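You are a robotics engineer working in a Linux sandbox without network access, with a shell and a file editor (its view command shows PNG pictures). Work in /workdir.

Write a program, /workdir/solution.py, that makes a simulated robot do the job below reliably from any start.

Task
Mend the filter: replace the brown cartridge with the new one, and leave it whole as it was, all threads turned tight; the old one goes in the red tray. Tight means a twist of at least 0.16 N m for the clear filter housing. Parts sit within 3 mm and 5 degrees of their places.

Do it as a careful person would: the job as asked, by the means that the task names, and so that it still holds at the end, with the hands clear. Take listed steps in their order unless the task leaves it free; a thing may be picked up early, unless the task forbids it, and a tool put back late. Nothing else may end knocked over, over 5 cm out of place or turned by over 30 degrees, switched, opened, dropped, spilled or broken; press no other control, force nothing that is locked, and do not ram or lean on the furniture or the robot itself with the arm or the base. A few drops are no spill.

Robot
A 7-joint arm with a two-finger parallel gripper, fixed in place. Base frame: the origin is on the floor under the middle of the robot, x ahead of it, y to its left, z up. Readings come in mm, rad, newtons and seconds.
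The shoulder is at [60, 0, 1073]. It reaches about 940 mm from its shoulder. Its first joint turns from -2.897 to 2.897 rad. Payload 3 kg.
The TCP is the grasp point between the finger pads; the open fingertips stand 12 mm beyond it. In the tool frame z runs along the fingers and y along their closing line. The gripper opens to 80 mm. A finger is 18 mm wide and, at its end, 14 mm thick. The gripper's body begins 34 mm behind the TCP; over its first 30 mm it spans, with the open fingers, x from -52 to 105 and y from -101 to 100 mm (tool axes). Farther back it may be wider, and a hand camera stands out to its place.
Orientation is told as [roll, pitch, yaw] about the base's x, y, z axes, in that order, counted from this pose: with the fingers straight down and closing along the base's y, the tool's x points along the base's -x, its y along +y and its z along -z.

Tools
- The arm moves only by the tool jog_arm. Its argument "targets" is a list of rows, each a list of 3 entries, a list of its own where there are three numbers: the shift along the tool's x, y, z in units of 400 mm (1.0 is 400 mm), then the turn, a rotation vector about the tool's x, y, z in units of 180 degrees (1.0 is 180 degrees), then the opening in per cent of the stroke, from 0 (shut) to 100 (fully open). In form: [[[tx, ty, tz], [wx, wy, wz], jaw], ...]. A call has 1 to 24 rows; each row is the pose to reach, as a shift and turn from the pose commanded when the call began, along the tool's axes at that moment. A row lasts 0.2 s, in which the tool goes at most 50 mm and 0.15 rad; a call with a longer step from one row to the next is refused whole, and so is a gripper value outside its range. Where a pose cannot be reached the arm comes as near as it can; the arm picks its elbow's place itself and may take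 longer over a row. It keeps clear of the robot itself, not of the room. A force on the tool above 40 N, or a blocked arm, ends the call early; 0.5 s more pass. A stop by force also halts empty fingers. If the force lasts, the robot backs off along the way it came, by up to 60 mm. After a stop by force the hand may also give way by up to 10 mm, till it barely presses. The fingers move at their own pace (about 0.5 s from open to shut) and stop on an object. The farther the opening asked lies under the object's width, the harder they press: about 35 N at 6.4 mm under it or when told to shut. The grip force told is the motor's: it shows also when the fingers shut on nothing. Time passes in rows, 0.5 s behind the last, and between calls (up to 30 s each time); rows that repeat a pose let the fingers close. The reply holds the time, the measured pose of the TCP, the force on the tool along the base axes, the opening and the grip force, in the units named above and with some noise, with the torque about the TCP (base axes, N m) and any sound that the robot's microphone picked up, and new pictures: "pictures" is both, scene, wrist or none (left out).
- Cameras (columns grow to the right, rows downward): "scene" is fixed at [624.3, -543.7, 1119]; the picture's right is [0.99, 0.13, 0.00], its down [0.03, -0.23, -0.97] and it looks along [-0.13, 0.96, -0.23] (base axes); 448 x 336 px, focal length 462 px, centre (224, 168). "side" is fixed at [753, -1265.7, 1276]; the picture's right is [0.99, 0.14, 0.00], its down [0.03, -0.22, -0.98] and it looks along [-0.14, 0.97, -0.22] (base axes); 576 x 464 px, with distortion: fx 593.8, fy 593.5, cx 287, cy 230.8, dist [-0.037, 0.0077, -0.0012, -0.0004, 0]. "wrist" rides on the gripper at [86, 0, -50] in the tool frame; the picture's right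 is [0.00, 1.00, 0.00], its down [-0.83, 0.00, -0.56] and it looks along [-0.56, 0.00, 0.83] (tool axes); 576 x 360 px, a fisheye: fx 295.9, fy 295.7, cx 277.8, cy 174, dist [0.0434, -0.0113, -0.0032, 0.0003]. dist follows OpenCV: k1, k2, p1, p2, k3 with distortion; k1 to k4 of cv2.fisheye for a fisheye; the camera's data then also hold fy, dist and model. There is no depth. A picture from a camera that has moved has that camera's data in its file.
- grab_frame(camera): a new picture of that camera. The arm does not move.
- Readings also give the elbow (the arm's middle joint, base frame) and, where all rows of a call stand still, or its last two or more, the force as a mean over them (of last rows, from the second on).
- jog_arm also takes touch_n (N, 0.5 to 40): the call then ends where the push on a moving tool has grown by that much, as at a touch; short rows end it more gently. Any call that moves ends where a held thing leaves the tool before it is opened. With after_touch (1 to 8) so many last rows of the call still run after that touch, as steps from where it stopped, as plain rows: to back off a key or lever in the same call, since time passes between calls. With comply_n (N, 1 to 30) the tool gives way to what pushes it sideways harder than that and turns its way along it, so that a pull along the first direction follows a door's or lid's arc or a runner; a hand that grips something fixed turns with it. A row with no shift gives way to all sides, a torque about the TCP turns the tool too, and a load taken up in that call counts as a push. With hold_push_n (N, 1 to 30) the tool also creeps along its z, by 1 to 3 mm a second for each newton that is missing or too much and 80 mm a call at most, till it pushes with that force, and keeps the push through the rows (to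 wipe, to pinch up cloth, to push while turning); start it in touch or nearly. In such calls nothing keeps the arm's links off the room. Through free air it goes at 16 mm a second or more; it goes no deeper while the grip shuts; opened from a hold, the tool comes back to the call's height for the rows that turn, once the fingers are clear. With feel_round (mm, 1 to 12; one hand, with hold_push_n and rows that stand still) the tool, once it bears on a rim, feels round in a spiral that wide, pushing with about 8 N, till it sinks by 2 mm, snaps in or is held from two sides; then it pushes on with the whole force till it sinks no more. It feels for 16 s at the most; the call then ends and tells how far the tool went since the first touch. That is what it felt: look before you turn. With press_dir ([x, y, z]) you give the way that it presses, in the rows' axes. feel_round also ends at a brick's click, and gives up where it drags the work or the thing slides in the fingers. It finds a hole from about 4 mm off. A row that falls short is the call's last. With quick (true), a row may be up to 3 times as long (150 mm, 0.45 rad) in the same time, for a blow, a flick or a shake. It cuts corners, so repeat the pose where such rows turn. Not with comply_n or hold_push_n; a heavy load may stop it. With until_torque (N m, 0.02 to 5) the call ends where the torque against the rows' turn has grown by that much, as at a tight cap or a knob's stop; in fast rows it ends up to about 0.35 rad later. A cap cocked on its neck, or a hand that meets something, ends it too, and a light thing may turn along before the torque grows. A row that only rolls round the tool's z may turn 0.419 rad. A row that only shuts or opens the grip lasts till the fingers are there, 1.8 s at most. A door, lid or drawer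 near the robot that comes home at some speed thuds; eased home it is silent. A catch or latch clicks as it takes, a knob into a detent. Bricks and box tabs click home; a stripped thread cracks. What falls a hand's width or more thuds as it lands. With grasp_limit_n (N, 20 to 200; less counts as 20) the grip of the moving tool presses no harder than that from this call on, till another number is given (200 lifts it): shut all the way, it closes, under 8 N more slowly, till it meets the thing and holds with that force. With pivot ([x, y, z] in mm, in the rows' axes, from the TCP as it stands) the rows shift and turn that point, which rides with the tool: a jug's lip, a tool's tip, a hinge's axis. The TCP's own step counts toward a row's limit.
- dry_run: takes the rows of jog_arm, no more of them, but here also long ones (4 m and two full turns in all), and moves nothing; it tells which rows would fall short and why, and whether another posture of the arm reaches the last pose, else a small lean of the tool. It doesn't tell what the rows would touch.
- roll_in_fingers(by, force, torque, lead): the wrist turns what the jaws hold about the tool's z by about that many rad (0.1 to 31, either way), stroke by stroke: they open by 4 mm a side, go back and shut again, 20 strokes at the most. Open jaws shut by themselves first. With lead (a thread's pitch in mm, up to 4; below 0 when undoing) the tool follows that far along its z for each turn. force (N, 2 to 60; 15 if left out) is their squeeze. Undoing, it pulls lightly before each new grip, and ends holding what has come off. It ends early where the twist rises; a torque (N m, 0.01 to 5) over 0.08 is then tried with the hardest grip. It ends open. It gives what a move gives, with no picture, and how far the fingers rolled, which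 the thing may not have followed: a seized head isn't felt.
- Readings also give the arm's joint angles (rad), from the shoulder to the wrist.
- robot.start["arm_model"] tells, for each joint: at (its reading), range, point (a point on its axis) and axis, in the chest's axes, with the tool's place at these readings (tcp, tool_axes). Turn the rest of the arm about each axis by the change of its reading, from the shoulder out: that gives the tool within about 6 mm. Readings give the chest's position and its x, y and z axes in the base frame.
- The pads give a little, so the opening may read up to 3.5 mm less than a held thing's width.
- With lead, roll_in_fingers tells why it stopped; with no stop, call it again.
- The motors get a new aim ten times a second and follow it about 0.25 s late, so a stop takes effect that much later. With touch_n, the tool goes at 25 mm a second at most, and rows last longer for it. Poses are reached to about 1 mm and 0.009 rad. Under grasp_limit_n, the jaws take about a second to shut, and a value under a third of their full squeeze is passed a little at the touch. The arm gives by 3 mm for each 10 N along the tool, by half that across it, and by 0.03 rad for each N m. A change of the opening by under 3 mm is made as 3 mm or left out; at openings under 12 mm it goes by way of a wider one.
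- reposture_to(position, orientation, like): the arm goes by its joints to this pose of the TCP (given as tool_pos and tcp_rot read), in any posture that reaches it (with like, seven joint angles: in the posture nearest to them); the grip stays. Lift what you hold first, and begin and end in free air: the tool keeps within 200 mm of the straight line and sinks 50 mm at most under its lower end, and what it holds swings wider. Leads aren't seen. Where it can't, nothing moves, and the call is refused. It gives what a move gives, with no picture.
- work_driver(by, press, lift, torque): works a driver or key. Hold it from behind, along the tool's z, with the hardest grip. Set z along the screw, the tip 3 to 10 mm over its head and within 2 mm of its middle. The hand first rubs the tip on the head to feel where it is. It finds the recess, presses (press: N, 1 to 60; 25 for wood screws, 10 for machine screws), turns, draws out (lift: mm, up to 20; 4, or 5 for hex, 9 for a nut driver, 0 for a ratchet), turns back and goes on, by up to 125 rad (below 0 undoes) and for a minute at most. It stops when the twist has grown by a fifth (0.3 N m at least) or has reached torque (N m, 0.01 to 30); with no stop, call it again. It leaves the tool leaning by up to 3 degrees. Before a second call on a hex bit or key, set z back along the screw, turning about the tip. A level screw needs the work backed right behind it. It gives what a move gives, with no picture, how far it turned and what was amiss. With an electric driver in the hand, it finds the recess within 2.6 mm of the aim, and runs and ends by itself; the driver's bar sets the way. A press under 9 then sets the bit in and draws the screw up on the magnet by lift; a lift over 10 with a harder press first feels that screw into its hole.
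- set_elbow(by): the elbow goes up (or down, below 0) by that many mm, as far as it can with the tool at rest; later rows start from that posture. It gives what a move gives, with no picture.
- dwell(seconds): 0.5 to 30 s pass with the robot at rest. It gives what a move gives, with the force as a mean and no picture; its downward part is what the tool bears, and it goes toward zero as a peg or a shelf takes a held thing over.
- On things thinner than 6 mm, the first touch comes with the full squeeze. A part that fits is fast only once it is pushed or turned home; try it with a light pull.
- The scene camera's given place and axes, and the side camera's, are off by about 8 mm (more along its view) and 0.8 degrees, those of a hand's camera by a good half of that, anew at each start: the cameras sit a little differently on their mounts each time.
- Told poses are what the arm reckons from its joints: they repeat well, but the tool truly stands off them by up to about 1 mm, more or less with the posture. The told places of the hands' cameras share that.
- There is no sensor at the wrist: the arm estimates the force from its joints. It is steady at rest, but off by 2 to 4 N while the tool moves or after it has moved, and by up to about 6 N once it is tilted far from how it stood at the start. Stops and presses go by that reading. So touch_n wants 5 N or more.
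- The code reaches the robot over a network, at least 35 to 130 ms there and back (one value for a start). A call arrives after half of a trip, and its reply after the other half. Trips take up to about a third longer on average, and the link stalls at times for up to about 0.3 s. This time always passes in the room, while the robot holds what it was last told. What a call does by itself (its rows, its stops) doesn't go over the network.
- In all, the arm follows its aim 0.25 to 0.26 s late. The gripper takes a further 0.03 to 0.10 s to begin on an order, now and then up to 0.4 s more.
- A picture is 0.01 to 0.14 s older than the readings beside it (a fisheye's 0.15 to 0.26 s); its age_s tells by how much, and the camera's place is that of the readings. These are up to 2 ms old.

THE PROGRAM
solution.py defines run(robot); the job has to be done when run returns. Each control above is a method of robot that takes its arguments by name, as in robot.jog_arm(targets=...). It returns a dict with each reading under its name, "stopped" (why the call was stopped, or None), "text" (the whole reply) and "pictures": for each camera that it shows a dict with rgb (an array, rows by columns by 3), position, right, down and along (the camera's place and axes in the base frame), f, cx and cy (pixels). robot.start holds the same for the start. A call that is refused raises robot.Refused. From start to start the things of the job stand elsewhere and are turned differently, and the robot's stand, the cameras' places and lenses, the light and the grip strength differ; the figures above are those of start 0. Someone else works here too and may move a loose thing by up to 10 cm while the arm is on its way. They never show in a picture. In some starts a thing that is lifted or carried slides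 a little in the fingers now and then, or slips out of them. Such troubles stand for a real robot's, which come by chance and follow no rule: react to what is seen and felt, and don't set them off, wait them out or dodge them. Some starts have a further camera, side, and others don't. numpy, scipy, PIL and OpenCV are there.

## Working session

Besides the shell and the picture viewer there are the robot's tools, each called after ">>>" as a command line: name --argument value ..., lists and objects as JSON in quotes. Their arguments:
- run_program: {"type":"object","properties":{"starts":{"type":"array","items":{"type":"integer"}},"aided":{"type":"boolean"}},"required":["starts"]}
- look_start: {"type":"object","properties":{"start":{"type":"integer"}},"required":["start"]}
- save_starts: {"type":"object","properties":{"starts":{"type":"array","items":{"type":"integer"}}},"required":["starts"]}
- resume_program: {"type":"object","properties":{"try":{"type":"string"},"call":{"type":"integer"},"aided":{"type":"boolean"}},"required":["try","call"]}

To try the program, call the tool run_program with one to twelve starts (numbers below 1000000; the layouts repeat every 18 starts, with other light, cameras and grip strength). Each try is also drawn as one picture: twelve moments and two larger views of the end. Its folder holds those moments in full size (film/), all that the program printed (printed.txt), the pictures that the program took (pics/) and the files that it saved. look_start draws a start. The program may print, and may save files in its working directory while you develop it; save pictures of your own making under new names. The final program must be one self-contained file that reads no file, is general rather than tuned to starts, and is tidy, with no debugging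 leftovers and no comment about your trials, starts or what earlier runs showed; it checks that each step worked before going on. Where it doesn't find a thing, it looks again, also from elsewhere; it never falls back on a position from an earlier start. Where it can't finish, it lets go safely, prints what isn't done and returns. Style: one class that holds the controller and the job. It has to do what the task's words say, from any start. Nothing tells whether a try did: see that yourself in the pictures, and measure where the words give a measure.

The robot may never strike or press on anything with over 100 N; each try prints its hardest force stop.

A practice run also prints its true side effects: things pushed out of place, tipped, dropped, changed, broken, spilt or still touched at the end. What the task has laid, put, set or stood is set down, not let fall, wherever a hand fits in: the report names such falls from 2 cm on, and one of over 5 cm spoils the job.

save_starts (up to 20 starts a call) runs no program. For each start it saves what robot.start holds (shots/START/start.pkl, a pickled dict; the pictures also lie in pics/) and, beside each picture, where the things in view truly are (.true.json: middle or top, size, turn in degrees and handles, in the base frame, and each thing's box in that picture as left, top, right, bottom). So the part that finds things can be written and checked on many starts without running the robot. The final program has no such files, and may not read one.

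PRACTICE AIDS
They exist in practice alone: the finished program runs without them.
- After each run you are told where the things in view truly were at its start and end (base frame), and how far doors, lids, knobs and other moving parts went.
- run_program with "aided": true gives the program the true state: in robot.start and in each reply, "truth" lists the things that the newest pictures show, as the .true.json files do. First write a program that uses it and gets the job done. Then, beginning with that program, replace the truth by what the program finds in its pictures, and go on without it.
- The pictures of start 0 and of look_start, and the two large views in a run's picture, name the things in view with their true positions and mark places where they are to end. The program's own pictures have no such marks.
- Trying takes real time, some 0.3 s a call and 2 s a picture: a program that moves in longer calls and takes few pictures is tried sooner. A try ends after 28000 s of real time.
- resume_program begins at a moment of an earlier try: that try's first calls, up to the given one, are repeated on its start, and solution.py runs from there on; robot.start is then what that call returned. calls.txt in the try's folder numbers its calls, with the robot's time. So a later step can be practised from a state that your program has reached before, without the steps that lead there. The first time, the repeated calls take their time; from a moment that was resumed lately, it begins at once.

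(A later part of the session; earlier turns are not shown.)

```bash
cd /workdir && sed -n 420,820p src/e_robot.py
```

```text
            self.locate(name, views[:3])
        self.calibrated, self.unsure, self.setbacks = True, False, 0
        self.find_missing()

    def note_filter(self, closed):
        self.things["foot"] = thing("foot", closed.base)
        self.things.update({name: self.seat(name) for name in (OLD, HOUSING)})

    def feel_top(self, item):
        """The height of a thing's top, by a light touch with the fingertips."""
        above = poses_of(item.base + (item.shape[-1].high + FINGER[0][0] + 25) * UP, self.pose()[3], 0.0)
        self.move(above)
        self.set_opening(20.0)
        if not self.move(above - 50 * RISE, step=2.5, touch_n=6):
            raise Setback("the housing's top is not where it was seen")
        height = self.measured()[0][2] - FINGER[0][0]
        self.move(above)
        self.set_opening(80.0)
        return height

    # ------------------------------------------------------------ taking and leaving

    def free_places(self, name, axes, count=40):
        """The best places for a thing to rest with its axis along one of `axes`: near by, on even ground, well clear
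        of the other things, of the hand's way to them and of the table's edge. Each carries its drawback as `score`."""
        item, obstacles, places = self.things[name], self.obstacles(name), []
        half, radius = half_length(item.shape), item.shape[0].radius
        for spot in self.spots(self.things["mat"].base, 390, 20):
            for axis in axes:
                upright = abs(axis[2]) > 0.5
                place = thing(name, spot + (half if upright else radius) * UP - half * axis, axis)
                even = spot[2] <= self.level() and abs(beyond(self.things["mat"], spot)) > (radius if upright else half) + 12
                room, margin = distance_to(place, obstacles).min(), self.margin(spot)
                if even and room > 25 and margin > 70:
                    place.score = (np.linalg.norm((spot - item.base)[:2]) / 150 + 3 * ramp(room, 90, 25) ** 2
                                   + 4 * ramp(margin, 230, 70) ** 2 + (spot[2] < self.level()) / 2 + 3 * ramp(np.linalg.norm(spot - SHOULDER), 800, 900))
                    places.append(place)
        places = best_of(places, count + 120)
        for part in self.loose_parts(name):
            grips = grips_on(part)
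            costs = self.cost(grips, part.name, name)
            grips, costs = grips[np.isfinite(costs)], costs[np.isfinite(costs)]
            for place in places:
                if len(grips):
                    place.score += 1.5 * min(costs + crowding(hand_gaps(grips, OPENING[part.name], surface_of(place))))
                else:
                    place.score += 6 * ramp(distance_to(place, middle_of(part)), 260, 100)
        return best_of(places, count)

    def best_placing(self, held, goals, heading):
        """Cost, pose and goal of the best way to leave a held thing at one of the goals."""
        best = np.inf, None, None
        for goal in goals:
            if goal.score < best[0]:
                poses = placings(held, goal, headings_for(goal))
                costs = goal.score + self.cost(poses, held.name) + 0.1 * abs(poses[:, 3] - heading)
                if costs.min() < best[0]:
                    best = costs.min(), poses[costs.argmin()], goal
        return best

    def best_grip(self, name, goals):
        """The best pose to take a thing in, so that it can be left at one of the goals; None if there is none."""
        item = self.things[name]
        grips = grips_on(item)
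        levers = np.linalg.norm((grips[:, :3] - middle_of(item))[:, :2], axis=1)
        costs, best, tried = self.cost(grips, name) + levers / 80, (np.inf, None), set()
        for row in np.argsort(costs):
            held = in_tool(item, grips[row, :3], rotation_of(grips[row]))
            way = (*held.axis.round(1), levers[row] > 25)
            if costs[row] < best[0] and way not in tried:
                tried.add(way)
                total = costs[row] + self.best_placing(held, goals, grips[row, 3])[0]
                best = (total, grips[row]) if total < best[0] else best
        return best[1]

    def approach(self, name, planned):
        """Brings the open fingers around a thing, looking on the way that it is still there. The planned grip follows
        what the looks show."""
        self.opening, before = OPENING[name], self.things[name]
        height = (planned[:3] - before.base) @ before.axis
        self.travel(planned + 55 * RISE)
        for _ in range(2 if stands(before) else 1):
            if not self.confirm(name, [self.look()]) or np.linalg.norm(self.things[name].base - before.base) > 12:
                raise Setback(f"the {name} is not where it was")
            now = self.things[name]
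            grip = planned + (*(now.base - before.base + height * (now.axis - before.axis)), 0, 0)
            if self.pose()[2] > grip[2] + 10:
                self.move(grip + 40 * RISE)
            if self.move(grip, step=5, touch_n=9) and self.pose()[2] > grip[2] + 5:
                raise Setback(f"the hand met something on its way to the {name}")

    def close_on(self, name):
        self.set_opening(0.0)
        if not self.grips(name):
            raise Setback(f"the fingers missed the {name}")
        self.held = in_tool(self.things[name], *self.measured())

    def let_go(self):
        self.things[self.held.name] = in_room(self.held, *self.measured())
        opening, self.held = OPENING[self.held.name], None
        self.set_opening(opening)

    def lower(self, goal):
        """Lowers the held thing till it bears on something. Returns how far above its goal it then is."""
        pose = self.pose()
        pose[2] -= in_room(self.held, *self.measured()).base[2] - goal.base[2]
        touched = self.pose()[2] > pose[2] + 10 and self.move(pose + 8 * RISE, step=4, touch_n=7)
        if not (touched or self.move(pose - 24 * RISE, step=1.5, touch_n=6)):
            raise Setback(f"nothing bears the {goal.name} where it should rest")
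        return self.measured()[0][2] - pose[2]

    def set_down(self, goal, on_foot):
        """Sets the held thing down and lets go. Where it bears too early on the foot, it feels round for its way."""
        before, height = np.inf, self.lower(goal)
        while on_foot and SNAG[goal.name] < height < before - 1:
            self.stay(2, hold_push_n=8, feel_round=5, press_dir=self.down())
            before, height = height, self.lower(goal)
        if height > 12:
            raise Setback(f"the {goal.name} does not go down into its place")
        self.let_go()
        self.things[goal.name] = thing(goal.name, goal.base, goal.axis)

    def carry(self, goals, support=None):
        """Brings the held thing to the best of the goals, sets it down there and checks how it stands. `support`
        names the thing that the goals lie on, if that is loose."""
        name = self.held.name
        hover = (CLEARANCE + 2 + PASSES_OVER.get((name, support), 0.0)) * RISE
        for _ in range(4):
            _, pose, goal = self.best_placing(self.held, goals, self.pose()[3])
            if pose is None:
                raise Setback(f"there is no way to set the {name} down")
            view = self.look_from(pose + hover)
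            self.measure_held(view)
            shift = self.follow(support, view) if support else np.zeros(3)
            goals = [goal := thing(name, goal.base + shift, goal.axis)]
            if np.linalg.norm(shift) < 10:
                break
        else:
            raise Setback(f"the {support}'s place can't be made out")
        self.move(placings(self.held, goal, pose[3]) + hover)
        self.set_down(goal, support == "foot")
        self.move(self.pose() + 55 * RISE, step=25)
        if not self.confirm(name, [self.look()]):
            raise Setback(f"the {name} did not stay as it was set down")

    def bring(self, name, goals, support=None):
        """Takes a thing to one of the goals. Returns False if no single grip can do that."""
        grip = self.best_grip(name, goals)
        if grip is None:
            return False
        self.approach(name, grip)
        self.close_on(name)
        self.carry(goals, support)
        self.setbacks = 0
        return True

    def stand_up(self, name):
        """Stands a thing on its open end; where one grip can't, lays it down first so that the next can."""
        if self.bring(name, self.free_places(name, [UP])):
            return
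        places = self.free_places(name, flat(bearing(self.things[name].base) + np.pi + np.array([-0.8, 0, 0.8])), 150)
        for place in places:
            headings = headings_for(place)
            place.score += self.cost(grip_on(place, headings, -0.7 * flat(headings) @ place.axis), name).min()
        if not (self.bring(name, best_of(places, 25)) or self.shove(name) or self.make_room(name)):
            raise Setback(f"the {name} lies where the hand can't take it")

    def best_stroke(self, item, step):
        """As much of `step` as one stroke can shift a lying thing by, without leaving an end of it half way up the mat's
        edge, with that stroke's first pose and run; None if there is no such stroke."""
        for part in np.outer((1.0, 1.2, 0.8, 0.6, 0.4, 0.25), step):
            outside = beyond(self.things["mat"], ends_of(item) + part)
            perched = (outside > -5) & (outside < 0.8 * item.shape[0].radius + 1)
            if abs(unit(step) @ item.axis) > 0.5 or not perched.any():
                starts, run = strokes_on(item, part)
                costs = self.cost(starts, item.name, opening=0.0) + self.cost(starts + run, item.name, opening=0.0)
                if np.isfinite(costs).any():
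                    return part, starts[costs.argmin()], run
        return None

    def shifted(self, item, step):
        """A lying thing after a level step; None if it would run into something, or fall from what it lies on."""
        there, radius = thing(item.name, item.base + step, item.axis), item.shape[0].radius
        middle, dragged = middle_of(there), abs(unit(step) @ item.axis) > 0.5
        front = middle + np.sign(step @ item.axis) * half_length(item.shape) * item.axis
        stubs = dragged and self.ground(front) > max(self.ground(front - step), front[2] - radius + 4)
        falls = self.ground(middle) < self.ground(middle - step) or self.margin(middle) < 50
        there.base[2] += max(self.ground(middle) + radius - middle[2], 0)
        return None if stubs or falls or distance_to(there, self.obstacles(item.name)).min() < -5 else there

    def way_out(self, item):
        """The first step of the shortest way by which a lying thing can be rolled and dragged to where the hand can take
        it; None if there is no way."""
        across = unit(np.cross(UP, item.axis))
        steps = 1.8 * item.shape[0].radius * np.array([across, np.cross(across, UP)])
        reached, queue = {(0, 0)}, [(np.zeros(2), item, None)]
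        for cell, here, first in queue:
            for move in self.chance.permutation([(1, 0), (-1, 0), (0, 1), (0, -1)]):
                step, onward = move @ steps, cell + move
                there = tuple(onward) not in reached and np.hypot(*onward) < 7 and self.shifted(here, step)
                if there and self.best_stroke(here, step):
                    reached.add(tuple(onward))
                    queue.append((onward, there, step if first is None else first))
                    if self.takeable(there):
                        return queue[-1][2]
        return None

    def shove(self, name):
        """Takes a lying thing one step on its way out, by a stroke of the shut fingertips over its top. Returns False if
        that can't be done."""
        item = self.things[name]
        step = None if stands(item) else self.way_out(item)
        if step is None:
            return False
        step, start, run = self.best_stroke(item, step)
        self.opening = 0.0
        self.travel(start + 10 * RISE)
        if self.move(start - 18 * RISE, step=1.5, touch_n=6):
            for _ in range(4):
                self.move(self.pose() + (run - run[2] * RISE) / 4, step=1.5, hold_push_n=7, press_dir=self.down())
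            self.move(self.pose() + 6 * RISE, step=0.6)
        self.move(self.pose() + 40 * RISE)
        self.things[name] = thing(name, item.base + step, item.axis)
        self.review()
        if (middle_of(self.things.get(name, item)) - middle_of(item)) @ unit(step) < 4:
            raise Setback(f"the {name} did not follow the fingertips")
        return True

    def make_room(self, name):
        """Moves a loose part out of the hand's way to the one named. Returns False if there is none to move."""
        near = [part for part in self.loose_parts(name) if distance_to(part, middle_of(self.things[name])) < 200]
        return any(self.bring(part.name, self.free_places(part.name, [part.axis])) for part in near)

    def free_hand(self):
        """Sets the held thing down: at a free place nearby, or else right where it is. It is then looked for anew."""
        name = self.held.name
        self.things[name] = in_room(self.held, *self.measured())
        if not (name == HOUSING and self.seated(name)):
            with suppress(Setback, self.robot.Refused):
                self.carry(self.free_places(name, [UP, -UP, *flat(self.pose()[3] + np.array([0, np.pi]))], 100))
        if self.held:
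            pose = self.pose()
            self.move(pose - (pose[2] - self.level()) * RISE, step=3, touch_n=6)
            self.let_go()
        self.things.pop(name, None)

    # ------------------------------------------------------------ the thread

    def grip_cap(self, twist):
        """Grips the cap of the housing on the foot, with the wrist at `twist`."""
        self.things[HOUSING] = self.seat(HOUSING)
        grip = grip_on(self.things[HOUSING], bearing(self.things["foot"].base) + twist, 0.0)
        if np.linalg.norm(grip[:3] - self.pose()[:3]) > 6:
            self.approach(HOUSING, grip)
        else:
            angles = np.linspace(0, self.pose()[3] - grip[3], 12)[1:, None]
            self.jog(0 * angles * UP, angles * UP)
        self.move(grip)
        self.close_on(HOUSING)
        self.centre_foot()

    def comes_off(self):
        """Pulls lightly on the gripped housing. Returns whether it comes free of the thread."""
        free = self.pose() + 15 * RISE
        for _ in range(3):
            height = self.pose()[2]
            if not self.move(free, step=1.5, touch_n=11):
                self.engaged = 0.0
                return True
            if self.pose()[2] < height + 2:
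                break
        return False

    def take_housing_off(self):
        """Unscrews the housing and stands it aside. At the thread's very start it would take the foot along, so a rising
        twist ends a stroke, and the last strokes pull lightly."""
        places = self.free_places(HOUSING, [UP])
        self.grip_cap(-1.0)
        for strokes in range(14):
            if self.comes_off():
                self.carry(places)
                self.setbacks = 0
                return
            if strokes:
                self.let_go()
                self.grip_cap(-1.0)
            self.turn(-min(abs(self.engaged) + 0.4, STROKE), 0.2, pull=4.0 * (self.engaged < STROKE + 1), until_torque=0.4)
        self.let_go()
        raise Setback("the housing does not come off")

    def tighten(self, twists):
        """One stroke: free runs where the thread is known and felt to be slack, and small steps that add their twists to
        the list. Returns whether the housing is tight."""
        end = self.engaged + STROKE
        for _ in range(40):
            free_run = min(end, THREAD - 0.8) - self.engaged
            if free_run > 0.1 and max(twists[-3:]) < 0.2:
                self.turn(free_run, 0.2, until_torque=0.4)
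            for _ in range(4):
                if self.engaged > end - 0.1:
                    return False
                self.turn(0.03, 0.04)
                twists.append(self.reading["ft_torque"][2] - np.mean(self.idle_twists))
                if max(np.mean(twists[-4:]), twists[-1] - 0.13) > np.interp(self.engaged - THREAD, (-0.25, 0.05), TIGHT):
                    return True
        return False

    def screw_housing_on(self):
        """Turns the housing tight. Checks that the thread takes, and that the housing ends all the way down."""
        twists, firm = [0.0] * 4, False
        while not firm and self.engaged < THREAD + STROKE:
            self.grip_cap(3.0)
            firm = self.tighten(twists)
            if self.engaged < 1.5 * STROKE and self.comes_off():
                self.set_down(self.seat(HOUSING), True)
                raise Setback("the thread did not take")
            self.let_go()
        self.move(self.pose() + 45 * RISE, step=25)
        closed = thing("closed filter", self.things["foot"].base)
        self.tight = firm and self.feel_top(closed) < closed.base[2] + closed.shape[-1].high + 2
        if not self.tight:
            self.take_housing_off()
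            raise Setback("the housing did not go down tight")
        self.unsure = True

    # ------------------------------------------------------------ the job

    def bin_old(self):
        tray, (half, radius) = self.things["tray"], (half_length(SHAPES[OLD]), SHAPES[OLD][0].radius)
        floor = tray.base - TRAY_DEPTH * UP
        goals = [thing(OLD, floor), thing(OLD, floor + 2 * half * UP, -UP)]
        goals += [thing(OLD, floor + radius * UP - half * axis, axis, 0.5)
                  for axis in flat(heading_of(tray.axis) + np.pi / 4 + np.arange(4) * np.pi / 2)]
        if not self.bring(OLD, goals, "tray"):
            self.stand_up(OLD)

    def fit_part(self, name):
        if self.things[name].axis[2] < 0.97 or not self.bring(name, [self.seat(name)], "foot"):
            self.stand_up(name)

    def next_step(self):
        """Does what comes next. Returns False when nothing more can be done."""
        found = set(self.things)
        if self.held:
            self.free_hand()
        elif not self.calibrated:
            self.get_bearings()
        elif self.unsure:
            self.review()
        elif self.ends_unknown & found:
            self.tell_ends(min(self.ends_unknown & found))
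        elif self.seated(OLD) and NEW in found and self.things[NEW].axis[2] < 0.97 and self.takeable(self.things[NEW]):
            self.stand_up(NEW)
        elif self.seated(HOUSING) and not self.seated(NEW):
            if not {NEW, "tray"} <= found:
                return False
            self.take_housing_off()
        elif {OLD, "tray"} <= found and not self.binned():
            self.bin_old()
        elif NEW in found and not self.seated(NEW) and not self.seated(OLD):
            self.fit_part(NEW)
        elif HOUSING in found and self.seated(NEW) and not self.seated(HOUSING):
            self.fit_part(HOUSING)
        elif self.seated(HOUSING) and not self.tight:
            self.screw_housing_on()
        else:
            return False
        return True

    def withdraw(self):
        """Lets go safely and takes the hand clear of the things."""
        try:
            if self.held:
                self.free_hand()
            self.rise_to(SHOULDER[2])
        except (Setback, self.robot.Refused) as setback:
            print(f"The hand could not be taken clear: {setback}.")

    def mend(self):
        for _ in range(120):
            try:
                if self.setbacks > 8 or not self.next_step():
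                    break
            except (Setback, self.robot.Refused) as setback:
                print(f"Setback: {setback}.")
                self.setbacks, self.unsure = self.setbacks + 1, True
        self.withdraw()
        results = {"put the brown cartridge in the tray": self.binned(), "fit the new cartridge": self.seated(NEW),
                   "screw the housing on tight": self.tight and self.seated(HOUSING)}
        undone = [part for part, done in results.items() if not done]
        print(f"Not done: {'; '.join(undone)}." if undone else "The filter is mended.")


def run(robot):
    FilterMender(robot).mend()
```

```bash
cd /workdir && cat dev/bendfit.py dev/plan.py dev/lying.py dev/p5.py; cat dev/hook.py; cat dev/build.sh
```

```text
from swivel import *
X=[]
for d in sorted(glob.glob('/workdir/runs/0*_start*/trace.txt')):
    run=d.split('/')[3]
    if int(run[:3])<28 or run in('036_start23','036_start25'): continue
    last=None
    for n,p,Rm,q,s,l in rows(run):
        if l: continue
        h=heading_of(Rm[:,1])-np.pi/2; pose=np.array([*p,h,np.arctan2(Rm[:,2]@flat(h),-Rm[2,2])])
        if last is not None and abs(pose-last)[:3].max()<10 and abs(pose[4]-last[4])<.05: continue
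        last=pose
        w=wrist_of(pose); st=np.linalg.norm(w-SHOULDER); tw=h-bearing(w)
        at=np.arccos(min((st**2+FOREARM**2-UPPER_ARM**2)/(2*st*FOREARM),1)); b=np.arccos((SHOULDER[2]-w[2])/st)-at-pose[4]*np.cos(tw)
        X.append((b,pose[4]*np.sin(tw),q[4],q[5],s))
X=np.array(X); np.save('bend.npy',X)
for lo,hi in ((-1,-.3),(-.3,-.15),(-.15,0),(0,.1),(.1,.2),(.2,.3),(.3,.4),(.4,.6),(.6,1),(1,2)):
    m=(X[:,0]>=lo)&(X[:,0]<hi)
    if m.any(): print(lo,hi,m.sum(),'resid %.2f±%.2f'%((X[m,3]*np.cos(X[m,2])-X[m,0]).mean(),(X[m,3]*np.cos(X[m,2])-X[m,0]).std()),'|q5| max %.2f med %.2f'%(abs(X[m,2]).max(),np.median(abs(X[m,2]))),'q6 min %.2f'%X[m,3].min())
from lib import *
for f in ('d_plan','e_robot'): exec(compile(open(f'/workdir/src/{f}.py').read(),f,'exec'))
class R: start={'tool_pos':[417,0,1118],'tcp_rot':[0,0,0],'joint angles':[0]*7,'grip_width':80}
def mender(run,k):
    L=load(run); l=L[k]; m=FilterMender(R())
    m.things={n:thing(n,*p) for n,p in l['things'].items()}; m.edges=l['edges']; m.calibrated=True
    vs=[mkview(q,l['cast'],l['mount']) for q in L[:6]]
    m.spout=spout_of(vs,m.things['foot'])
    return m
from swivel import *
for d in sorted(glob.glob('/workdir/runs/0*_start*/trace.txt'),key=lambda d:(int(d.split('start')[1].split('/')[0])%18,d)):
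    run=d.split('/')[3]; L=int(run.split('start')[1])%18
    if int(run[:3])<int(sys.argv[1]) or L not in (6,9,13,14): continue
    out=[];on=False
    for n,p,Rm,q,s,l in rows(run):
        if l:
            if l.startswith('> tell_ends') and not out: on=True
            if l.startswith('> take_housing') or l.startswith('!! Set'): break
            if on and l.startswith('> carry'): out.append('|')
        elif on:
            t='%.1f,%.1f'%(q[4],q[5])
            if not out or out[-1]!=t: out.append(t)
    print(run,'L%d'%L,' '.join(out)[:190])
from plan import *
import time
def last(run,name):
    L=load(run); ks=[k for k,l in enumerate(L) if name in l['things']]; return mender(run,ks[-1])
for run,name in (('031_start201',HOUSING),('031_start203',HOUSING),('031_start207',HOUSING),('031_start153',NEW)):
    m=last(run,name); F=m.things['foot'].base; u=m.things['mat'].axis; u=u*np.sign(u@(m.things['tray'].base-F)); v=np.cross(UP,u)
    uv=lambda p:np.array([(p-F)@u,(p-F)@v]).round()
    print({n:uv(middle_of(i)) for n,i in m.things.items()})
    for k in range(14):
        it=m.things[name]; t=time.time()
        if m.takeable(it): print(run,'takeable'); break
        step=m.way_out(it)
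        if step is None:
            print(run,'no way',time.time()-t)
            if name==NEW and HOUSING in m.things:
                p=m.free_places(HOUSING,[UP])[0]; print('room',uv(p.base)); m.things[HOUSING]=p; continue
            break
        step,a,b=m.best_stroke(it,step); b=a+b
        print(run,uv(middle_of(it)),uv(F+step),a.round(2),(b-a).round(),'%.1fs'%(time.time()-t))
        m.things[name]=thing(name,it.base+step,it.axis)


# ======== dev logging
import pickle, time, traceback
np.set_printoptions(precision=2, suppress=True, linewidth=200)
LOG = []
LINES = []
def P(*a):
    LINES.append(' '.join(str(x) for x in a))
class Spy:
    def __init__(s, robot):
        s.r = robot; s.start = robot.start; s.Refused = robot.Refused; s.n = 0; s.last = robot.start; s.truth = {}
    def __getattr__(s, k):
        f = getattr(s.r, k)
        def g(**kw):
            r = f(**kw); s.n += 1
            for t in r.get('truth', []):
                if 'centre' in t: s.truth[t['name']] = t
            if k == 'grab_frame':
                LOG.append(dict(pictures=r['pictures'], truth=r.get('truth', []), n=s.n, arm={q: s.last[q] for q in ('tool_pos', 'tcp_rot', 'grip_width')}, cast=s.m.cast, mount=s.m.mount.copy(), edges=s.m.edges, held=s.m.held and (s.m.held.name, s.m.held.base, s.m.held.axis), things={q: (i.base.copy(), i.axis.copy()) for q, i in s.m.things.items()}))
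                P('  #%d pic %d' % (s.n, len(LOG) - 1))
            elif k == 'dry_run':
                P('  #%d dry' % s.n, {q: v for q, v in r.items() if q != 'truth'})
            else:
                s.last = r
                o = {q: v for q, v in kw.items() if q != 'targets'}
                P('  #%d t%.1f n%d' % (s.n, r['clock'], len(kw.get('targets', []))), o or '', r['tool_pos'], r['tcp_rot'], 'F', r['contact_force'], 'Tz', r['ft_torque'][2], 'w', r['grip_width'], 'q', np.array(r['joint angles']), 'elb', np.round(r['elbow']), (r['stopped'] or '')[:(200 if 'feel_round' in kw else 60)], r.get('heard') or '')
            return r
        return g
def desc(i):
    return '%s %s %s %.2f' % (i.name, middle_of(i), i.axis, i.score) if i else 'None'
_track = track
def track(item, *a, **k):
    r = _track(item, *a, **k); track.last = r; return r
class Dev(FilterMender):
    def tru(s, name):
        for k, t in s.robot.truth.items():
            if name.split()[0] in k and 'centre' in t: return 'true %s tilt %s yaw %s' % (t['centre'], t.get('tilt'), t.get('yaw'))
        return ''
    def note(s, item, views, least):
        ok = super().note(item, views, least)
        P('   note', ok, 'p%d' % (len(LOG) - 1), desc(s.things.get(item.name) if ok else item), s.tru(item.name)); return ok
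    def measure_held(s, view):
        b = s.held; super().measure_held(view)
        P('   held', 'p%d' % (len(LOG) - 1), b.name, b.base, b.axis, '->', s.held.base, s.held.axis, middle_of(in_room(s.held, *s.measured())), s.tru(b.name))
    def feel_top(s, item):
        h = super().feel_top(item); P('   top', h, 'seen', item.base[2] + 161); return h
    def lower(s, goal):
        h = super().lower(goal); P('   lowered %.1f' % h); return h
def _trace(k):
    def g(s, *a, **kw):
        P('>', k, *[round(x, 2) if isinstance(x, float) else x for x in a if isinstance(x, (str, float))], 'cpu %.0f' % time.process_time())
        r = getattr(FilterMender, k)(s, *a, **kw)
        if k == 'get_bearings': P('   mount', s.mount[:3], np.degrees(s.mount[3:]), 'foot', s.things['foot'].base, s.tru('housing'))
        if k == 'tell_ends': P('   ends', desc(s.things[a[0]]), s.tru(a[0]))
        return r
    setattr(Dev, k, g)
for _k in ('get_bearings', 'stand_up', 'take_housing_off', 'bin_old', 'fit_part', 'screw_housing_on', 'review', 'approach', 'carry', 'tell_ends', 'free_hand', 'locate', 'shove', 'make_room'):
    _trace(_k)
_print = print
def print(*a):
    P('!!', *a); _print(*a)
def run(robot):
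    spy = Spy(robot); m = Dev(spy); spy.m = m
    try:
        m.mend()
    except Exception:
        P(traceback.format_exc()); _print(traceback.format_exc()[-700:])
    open('trace.txt', 'w').write('\n'.join(LINES) + '\n')
    pickle.dump(LOG, open('log.pkl', 'wb'))
    _print('END t=%.0f calls=%d pics=%d cpu=%.0f' % (spy.last['clock'], spy.n, len(LOG), time.process_time()))
#!/bin/sh
cd /workdir
cat src/a_head.py src/b_vision.py src/c_find.py src/d_plan.py src/e_robot.py > solution.py
[ "$1" = final ] || cat dev/hook.py >> solution.py
python3 -c "import ast;ast.parse(open('/workdir/solution.py').read())"
```

```bash
cd /workdir && cat dev/swivel.py; sed -n 1,75p runs/043_start230/trace.txt | cut -c1-260
```

```text
from plan import *
import re
def rows(run):
    for l in open(f'/workdir/runs/{run}/trace.txt'):
        m=re.match(r'\s+#(\d+) t([\d.]+) .*?(\[[-\d., ]+\]) (\[[-\d., ]+\]) F .* q \[([^\]]*)\] elb \[([^\]]*)\]',l)
        if m:
            p=np.array(eval(m.group(3))); Rm=Rotation.from_euler('xyz',eval(m.group(4))).as_matrix()@DOWN
            q=np.array(m.group(5).split(),float); e=np.array(m.group(6).split(),float)
            al=Rm[:,2]; t=SHOULDER-p; w=p-207*al+88*unit(t-(t@al)*al); d=unit(w-SHOULDER); up=unit(UP-(UP@d)*d); o=e-SHOULDER
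            yield int(m.group(1)),p,Rm,q,np.arctan2(o@np.cross(up,d),o@up),None
        elif l[0] in '>!': yield None,None,None,None,None,l.strip()
if __name__=='__main__':
  if sys.argv[1]=='all':
    for d in sorted(glob.glob('/workdir/runs/0*_start*/trace.txt')):
        run=d.split('/')[3]
        if int(run[:3])<int(sys.argv[2]): continue
        r=[x for x in rows(run) if x[0]]
        if not r: continue
        Q=np.array([x[3] for x in r]); S=np.array([x[4] for x in r])
        print('%-13s L%2d swivel %5.2f %5.2f end %5.2f'%(run,int(run.split('start')[1])%18,S.min(),S.max(),S[-1]),'|q3| %.2f |q5| %.2f q6min %.2f q7 %.2f %.2f'%(abs(Q[:,2]).max(),abs(Q[:,4]).max(),Q[:,5].min(),Q[:,6].min(),Q[:,6].max()))
  else:
    for n,p,Rm,q,s,l in rows(sys.argv[1]):
        if l: print(l[:60])
        elif int(sys.argv[2])<=n<=int(sys.argv[3]):
            h=heading_of(Rm[:,1])-np.pi/2; print(n,p.round(),'twist %5.2f tilt %5.2f'%(wrapped(h-bearing(p)-.85)+.85,np.arctan2(Rm[:,2]@flat(h),-Rm[2,2])),q,'sw %.2f'%s)
!! FAULT ('move tray', 14)
> get_bearings cpu 1
  #1 t6.2 n20  [597.6, -194.9, 1120.2] [-0.002, 0.07, 0.497] F [0.4, -0.4, 1.5] Tz 0.03 w 80.0 q [ 0.22  0.08 -0.57  1.84 -0.01  1.27 -0.84] elb [ 163.  -23. 1382.]  
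  #2 t7.0 n1  [597.6, -194.8, 1120.2] [-0.002, 0.07, 0.497] F [0.5, -0.5, 1.5] Tz 0.02 w 80.0 q [ 0.22  0.08 -0.57  1.84 -0.01  1.27 -0.84] elb [ 162.  -23. 1382.]  
  #3 pic 0
  #4 t9.5 n9  [587.9, -79.9, 1119.8] [-0.005, 0.07, 0.002] F [1.4, -1.2, 0.9] Tz -0.05 w 80.0 q [ 0.33 -0.04 -0.46  1.97 -0.03  1.28 -0.13] elb [ 131.  -15. 1391.]  
  #5 t10.3 n1  [588.0, -80.1, 1119.7] [-0.004, 0.07, 0.003] F [1.4, -1.3, 0.8] Tz -0.05 w 80.0 q [ 0.32 -0.04 -0.46  1.97 -0.03  1.28 -0.13] elb [ 131.  -15. 1391.]  
  #6 pic 1
  #7 t12.8 n9  [597.5, 34.7, 1120.2] [0.003, 0.072, -0.499] F [-0.7, -1.5, 1.1] Tz -0.09 w 80.0 q [ 0.4  -0.03 -0.34  1.96  0.03  1.26  0.55] elb [ 134.    1. 1391.]  
  #8 t13.6 n1  [597.5, 34.7, 1120.2] [0.003, 0.072, -0.499] F [-0.7, -1.5, 1.2] Tz -0.07 w 80.0 q [ 0.4  -0.03 -0.34  1.96  0.03  1.27  0.54] elb [ 135.    1. 1391.]  
  #9 pic 2
> locate leaflet cpu 4
   note True p2 leaflet [962.14  -4.96 865.76] [ 0.07 -1.    0.  ] 0.93 
  #10 t20.4 n17  [690.2, -74.3, 966.3] [0.001, -0.001, -1.52] F [1.1, 0.1, 3.3] Tz -0.07 w 80.0 q [ 0.39  0.43 -0.56  1.84  0.27  0.95  1.23] elb [ 256.   33. 1332.]  
  #11 t21.2 n1  [690.2, -74.1, 966.4] [0.001, -0.001, -1.518] F [1.1, 0.1, 3.3] Tz -0.06 w 80.0 q [ 0.39  0.42 -0.56  1.84  0.27  0.95  1.23] elb [ 256.   33. 1332.]  
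  #12 pic 3
  #13 t26.4 n22  [690.2, -73.6, 966.5] [0.004, -0.002, 1.286] F [-0.1, 0.1, 1.0] Tz -0.02 w 80.0 q [ 0.03  0.37 -0.16  1.85  0.07  0.93 -1.45] elb [ 251.   -7. 1338.]  
  #14 t30.0 n15  [690.7, -73.6, 966.4] [-0.002, 0.0, 2.684] F [0.8, -0.2, 1.9] Tz -0.21 w 80.0 q [-0.16  0.37  0.05  1.85 -0.02  0.93 -2.79] elb [ 249.  -27. 1338.]  
  #15 t30.8 n1  [690.7, -73.5, 966.4] [-0.002, 0.0, 2.682] F [0.9, -0.3, 1.9] Tz -0.21 w 80.0 q [-0.16  0.37  0.05  1.85 -0.02  0.93 -2.79] elb [ 249.  -27. 1338.]  
  #16 pic 4
  #17 t35.7 n21  [690.4, -74.5, 966.3] [0.002, -0.002, 0.585] F [-0.4, -1.1, 1.2] Tz -0.12 w 80.0 q [ 0.12  0.38 -0.26  1.85  0.12  0.93 -0.78] elb [ 252.    1. 1337.]  
  #18 t36.5 n1  [690.4, -74.6, 966.3] [0.002, -0.002, 0.586] F [-0.4, -1.1, 1.3] Tz -0.12 w 80.0 q [ 0.12  0.38 -0.26  1.85  0.12  0.93 -0.78] elb [ 252.    1. 1337.]  
  #19 pic 5
  #20 t38.3 n2  [690.0, -75.7, 946.5] [0.002, -0.002, 0.586] F [1.3, -1.1, 1.8] Tz -0.05 w 80.0 q [ 0.11  0.41 -0.25  1.86  0.13  0.89 -0.79] elb [ 259.    1. 1332.]  
  #21 t39.9 n3  [690.0, -75.7, 946.6] [0.002, -0.002, 0.586] F [1.4, -1.1, 1.8] Tz -0.04 w 20.5 q [ 0.11  0.41 -0.25  1.86  0.13  0.89 -0.79] elb [ 259.    1. 1332.]  
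  #22 t43.9 n21 {'touch_n': 6} [690.2, -75.8, 911.3] [0.002, -0.002, 0.586] F [1.0, -0.2, 0.1] Tz -0.05 w 20.2 q [ 0.1   0.46 -0.24  1.88  0.14  0.82 -0.8 ] elb [ 273.    2. 1321.] stopped in row 17: the force on the tool changed by as much  
  #23 t44.9 n2  [689.1, -75.8, 947.0] [-0.002, 0.007, 0.585] F [1.6, 1.8, 0.1] Tz -0.19 w 20.5 q [ 0.11  0.4  -0.25  1.86  0.12  0.89 -0.78] elb [ 259.    1. 1332.]  
  #24 t46.5 n3  [689.2, -75.7, 946.9] [-0.002, 0.007, 0.578] F [0.5, 0.5, 0.7] Tz -0.15 w 80.0 q [ 0.11  0.41 -0.25  1.86  0.12  0.89 -0.77] elb [ 259.    2. 1332.]  
   top 899.3 seen 909.572296915713
> locate leaflet cpu 6
   note True p5 leaflet [959.46 -10.1  862.75] [ 0.06 -1.    0.  ] 0.99 true [956.0, -8.0, 863.0] tilt 0 yaw -86.0
> locate tray cpu 7
   note True p5 tray [ 693.53 -276.32  768.32] [1. 0. 0.] 1.00 true [695.0, -275.0, 753.0] tilt 0 yaw -90.0
> locate new cartridge cpu 8
   note True p5 new cartridge [547.62 140.68 753.13] [1.   0.01 0.02] 0.86 true [548.0, 141.0, 750.0] tilt 90 yaw -89.0
   mount [-0.24  0.05  2.3 ] [ 0.42 -0.35  0.15] foot [689.8  -75.82 738.3 ] true [690.0, -75.0, 830.0] tilt 0 yaw -90.0
> tell_ends new cartridge cpu 11
  #25 t56.0 n18  [425.5, 178.1, 888.7] [0.0, -0.483, -0.494] F [-1.6, -1.2, 0.5] Tz 0.03 w 80.0 q [ 0.24 -0.08  0.23  2.75 -1.14  0.41  2.01] elb [ 109.   31. 1394.]  
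  #26 t56.9 n1  [425.4, 178.1, 888.8] [0.0, -0.482, -0.494] F [-1.8, -1.2, 0.6] Tz 0.04 w 80.0 q [ 0.24 -0.08  0.23  2.75 -1.14  0.41  2.01] elb [ 109.   31. 1394.]  
  #27 pic 6
   note True p6 new cartridge [546.48 140.68 750.88] [ 1.    0.01 -0.01] 0.88 true [548.0, 141.0, 750.0] tilt 90 yaw -89.0
   ends new cartridge [546.48 140.68 750.88] [-1.   -0.01  0.01] 0.00 true [548.0, 141.0, 750.0] tilt 90 yaw -89.0
> stand_up new cartridge cpu 11
> approach new cartridge cpu 12
  #28 t63.0 n22  [482.0, 154.4, 933.2] [0.004, 0.272, 1.819] F [-0.6, -1.0, -0.5] Tz -0.09 w 63.9 q [ 0.82 -0.04 -0.4   2.5  -0.41  0.77 -1.09] elb [ 126.   24. 1392.]  
  #29 t67.0 n17  [515.7, 140.8, 809.0] [-0.006, 0.702, -3.133] F [-0.3, -2.5, 2.8] Tz 0.21 w 63.9 q [ 0.63  0.36 -0.31  2.4  -2.7   0.29 -0.1 ] elb [ 223.   88. 1342.]  
  #30 t67.8 n1  [515.5, 140.8, 809.2] [-0.006, 0.702, -3.133] F [-0.4, -2.5, 2.9] Tz 0.23 w 63.9 q [ 0.63  0.35 -0.31  2.4  -2.7   0.28 -0.1 ] elb [ 223.   88. 1342.]  
  #31 pic 7
   note True p7 new cartridge [546.58 140.25 750.95] [-1.   -0.02  0.  ] 0.90 true [548.0, 141.0, 750.0] tilt 90 yaw -89.0
  #32 t69.0 n2  [514.9, 139.6, 793.8] [0.002, 0.697, -3.129] F [-1.0, -2.2, 3.1] Tz 0.13 w 63.9 q [ 0.62  0.4  -0.29  2.39 -2.72  0.31 -0.08] elb [ 233.   93. 1334.]  
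  #33 t71.3 n9 {'touch_n': 9} [515.3, 139.6, 754.4] [0.003, 0.697, -3.129] F [-1.7, -3.2, 2.1] Tz 0.2 w 63.9 q [ 0.58  0.51 -0.23  2.35 -2.76  0.38 -0.01] elb [ 258.  105. 1310.]  
  #34 t72.7 n3  [515.4, 139.6, 754.3] [0.002, 0.697, -3.129] F [-1.5, -3.0, 2.2] Tz 0.22 w 38.4 q [ 0.58  0.51 -0.23  2.35 -2.76  0.38 -0.01] elb [ 258.  106. 1310.]  
> carry cpu 12
  #35 t78.0 n22  [555.3, 141.9, 826.2] [-0.004, 0.326, 2.637] F [0.5, -0.4, -0.7] Tz -0.21 w 38.4 q [ 1.09  0.83 -0.96  1.92 -2.33 -0.57  0.22] elb [ 244.  204. 1250.]  
  #36 t79.4 n22  [561.0, 142.7, 826.7] [-0.012, 0.262, 2.538] F [-0.1, -1.0, 0.2] Tz -0.09 w 38.4 q [ 0.79  0.73 -0.57  1.77 -2.86 -0.58  0.75] elb [ 276.  156. 1263.]  
!! Setback: the arm fell short of a pose.
> free_hand cpu 12
> carry cpu 13
  #37 t80.8 n22  [561.2, 142.3, 827.5] [-0.017, 0.26, 2.531] F [0.1, -1.0, 1.0] Tz -0.02 w 38.4 q [ 0.79  0.72 -0.57  1.78 -2.85 -0.57  0.75] elb [ 275.  155. 1264.]  
  #38 t84.3 n22 {'touch_n': 6} [560.4, 142.3, 789.3] [0.0, 0.265, 2.536] F [-0.4, -0.2, 0.3] Tz -0.14 w 38.2 q [ 0.87  0.85 -0.69  1.78 -2.61 -0.56  0.57] elb [ 281.  178. 1235.] stopped in row 15: the force on the tool changed by as much  
  #39 t85.8 n3  [560.3, 142.4, 789.3] [0.0, 0.265, 2.536] F [-0.4, -0.2, 1.2] Tz -0.15 w 64.2 q [ 0.87  0.85 -0.69  1.78 -2.61 -0.56  0.57] elb [ 281.  178. 1235.]  
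> review cpu 13
  #40 t87.2 n3  [560.8, 142.2, 789.4] [0.0, 0.265, 2.536] F [0.5, 0.0, 0.8] Tz -0.1 w 80.0 q [ 0.87  0.85 -0.69  1.78 -2.61 -0.56  0.57] elb [ 281.  178. 1235.]  
  #41 t88.2 n6  [560.0, 141.6, 824.0] [-0.009, 0.265, 2.534] F [-0.4, -0.2, 1.6] Tz 0.03 w 80.0 q [ 0.8   0.73 -0.57  1.78 -2.85 -0.57  0.76] elb [ 276.  157. 1261.]  
!! Setback: the arm fell short of a pose.
> review cpu 13
  #42 t89.4 n3  [560.0, 141.6, 823.9] [-0.009, 0.265, 2.534] F [-0.5, -0.3, 1.6] Tz 0.01 w 80.0 q [ 0.8   0.73 -0.57  1.78 -2.85 -0.57  0.76] elb [ 276.  158. 1261.]  
  #43 t90.2 n5  [558.4, 140.9, 833.9] [-0.017, 0.274, 2.532] F [0.5, -0.8, 0.0] Tz -0.02 w 80.0 q [ 0.82  0.7  -0.59  1.8  -2.86 -0.57  0.76] elb [ 269.  156. 1269.]  
!! Setback: the arm fell short of a pose.
> review cpu 13
  #44 t91.4 n3  [558.3, 140.8, 833.7] [-0.015, 0.274, 2.532] F [0.3, -0.7, 0.0] Tz -0.02 w 80.0 q [ 0.82  0.71 -0.59  1.8  -2.86 -0.57  0.76] elb [ 269.  156. 1269.]  
  #45 t92.2 n5  [557.9, 140.5, 839.5] [-0.015, 0.274, 2.532] F [1.1, -1.4, 0.4] Tz -0.05 w 80.0 q [ 0.82  0.7  -0.6   1.8  -2.86 -0.58  0.76] elb [ 267.  156. 1272.]  
!! Setback: the arm fell short of a pose.
> review cpu 13
  #46 t93.4 n3  [557.9, 140.3, 839.4] [-0.015, 0.274, 2.532] F [0.2, -0.7, 1.5] Tz -0.07 w 80.0 q [ 0.82  0.69 -0.6   1.8  -2.86 -0.58  0.76] elb [ 267.  155. 1272.]  
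```

```bash
cd /workdir/dev && python3 lying.py 30
```

```text
031_start204 L6 -1.4,0.2 -0.7,0.8 -2.3,0.5 -2.4,0.6 | -0.9,0.4 0.4,0.7 0.4,0.6 0.4,0.7
036_start24 L6 -0.5,-0.0 -0.6,0.8 -2.3,0.6 -2.4,0.6 | -1.1,0.4 -0.7,0.6
043_start222 L6 -1.4,0.2 -0.6,0.8 -2.3,0.5 -2.4,0.6 | -1.0,0.4 0.3,0.8 0.3,0.7 0.4,0.7 0.3,0.7
031_start153 L9 -0.3,0.2 -0.1,0.8 -0.2,0.7 | -0.3,0.7 -0.5,1.1 -0.3,1.5 -1.6,0.8 | -0.9,1.1 -0.5,0.4 -0.7,0.2
031_start171 L9 -0.3,0.2 -0.2,0.7
031_start207 L9 -0.5,0.2 -0.3,0.8 -0.3,0.7 | -0.5,0.9 -0.6,1.1 -0.6,1.0 -0.6,1.1 -1.6,0.9 -1.7,0.9 | -0.9,1.1 -0.6,0.6 -0.8,0.2
043_start225 L9 -0.3,0.2 -0.1,0.7 | -0.4,1.0 -0.5,1.0 -0.3,1.4 -1.5,0.8 -1.6,0.8 | -0.8,1.1 -0.4,0.6 -0.6,0.2 -0.6,0.1 -0.6,0.2
030_start157 L13 -1.1,0.1 0.0,0.6 0.0,0.5 0.0,0.6 -0.0,0.5 -0.0,0.6 -0.0,0.9 0.1,1.5 0.1,1.4 -0.0,0.8 -0.0,0.6 -0.1,0.6 -0.1,0.5 -0.1,0.6 -0.1,0.5 -0.1,0.6 -0.1,0.5 -0.1,0.6 -0.1,0.5
031_start139 L13 -1.2,0.2 -0.7,0.9 -2.2,0.5 -2.3,0.5 | -2.2,0.5
037_start139 L13 -1.3,0.2 -0.7,0.9 -2.2,0.5 -2.3,0.5 | -2.2,0.5
038_start211 L13 -1.1,0.1 -0.5,0.8 -2.2,0.3 -2.3,0.3 -2.4,0.3 | -2.3,0.3
043_start229 L13 -1.0,0.1 -0.5,0.8 -2.3,0.2 -2.3,0.3 -2.4,0.3 | -0.7,0.4 0.5,0.5 0.8,0.2 0.8,0.3
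030_start140 L14 -1.1,0.4 0.1,0.6 0.2,0.5 0.3,0.4 0.3,0.3 0.3,0.4 0.3,0.3 0.3,0.4 0.2,0.4 0.3,0.4 0.3,0.3 0.2,0.4 0.0,0.7 -0.0,1.3 0.0,1.3 0.0,0.7 0.2,0.4 0.2,0.3 0.2,0.4 0.2,0.3 0.1,0.3 0.2,0.4 0.0,0.7 -0.0
036_start32 L14 -1.0,0.3 -0.5,0.8 -2.7,0.5 -2.7,0.6 | -1.2,0.2 0.7,0.4 1.1,0.1 1.1,0.2
038_start212 L14 -1.1,0.4 -0.4,0.8 -2.6,0.3 -2.7,0.4 | -0.8,0.2 0.7,0.5 1.4,0.3 1.5,0.2 1.4,0.3
043_start212 L14 -1.1,0.4 -0.4,0.8 -2.6,0.3 -2.7,0.3 -2.7,0.4 | -0.8,0.2 0.7,0.5 1.4,0.3 1.5,0.3 1.5,0.2 1.4,0.3
043_start230 L14 -1.1,0.4 -0.4,0.8 -2.7,0.3 -2.8,0.4 | -2.3,-0.6 -2.9,-0.6
```

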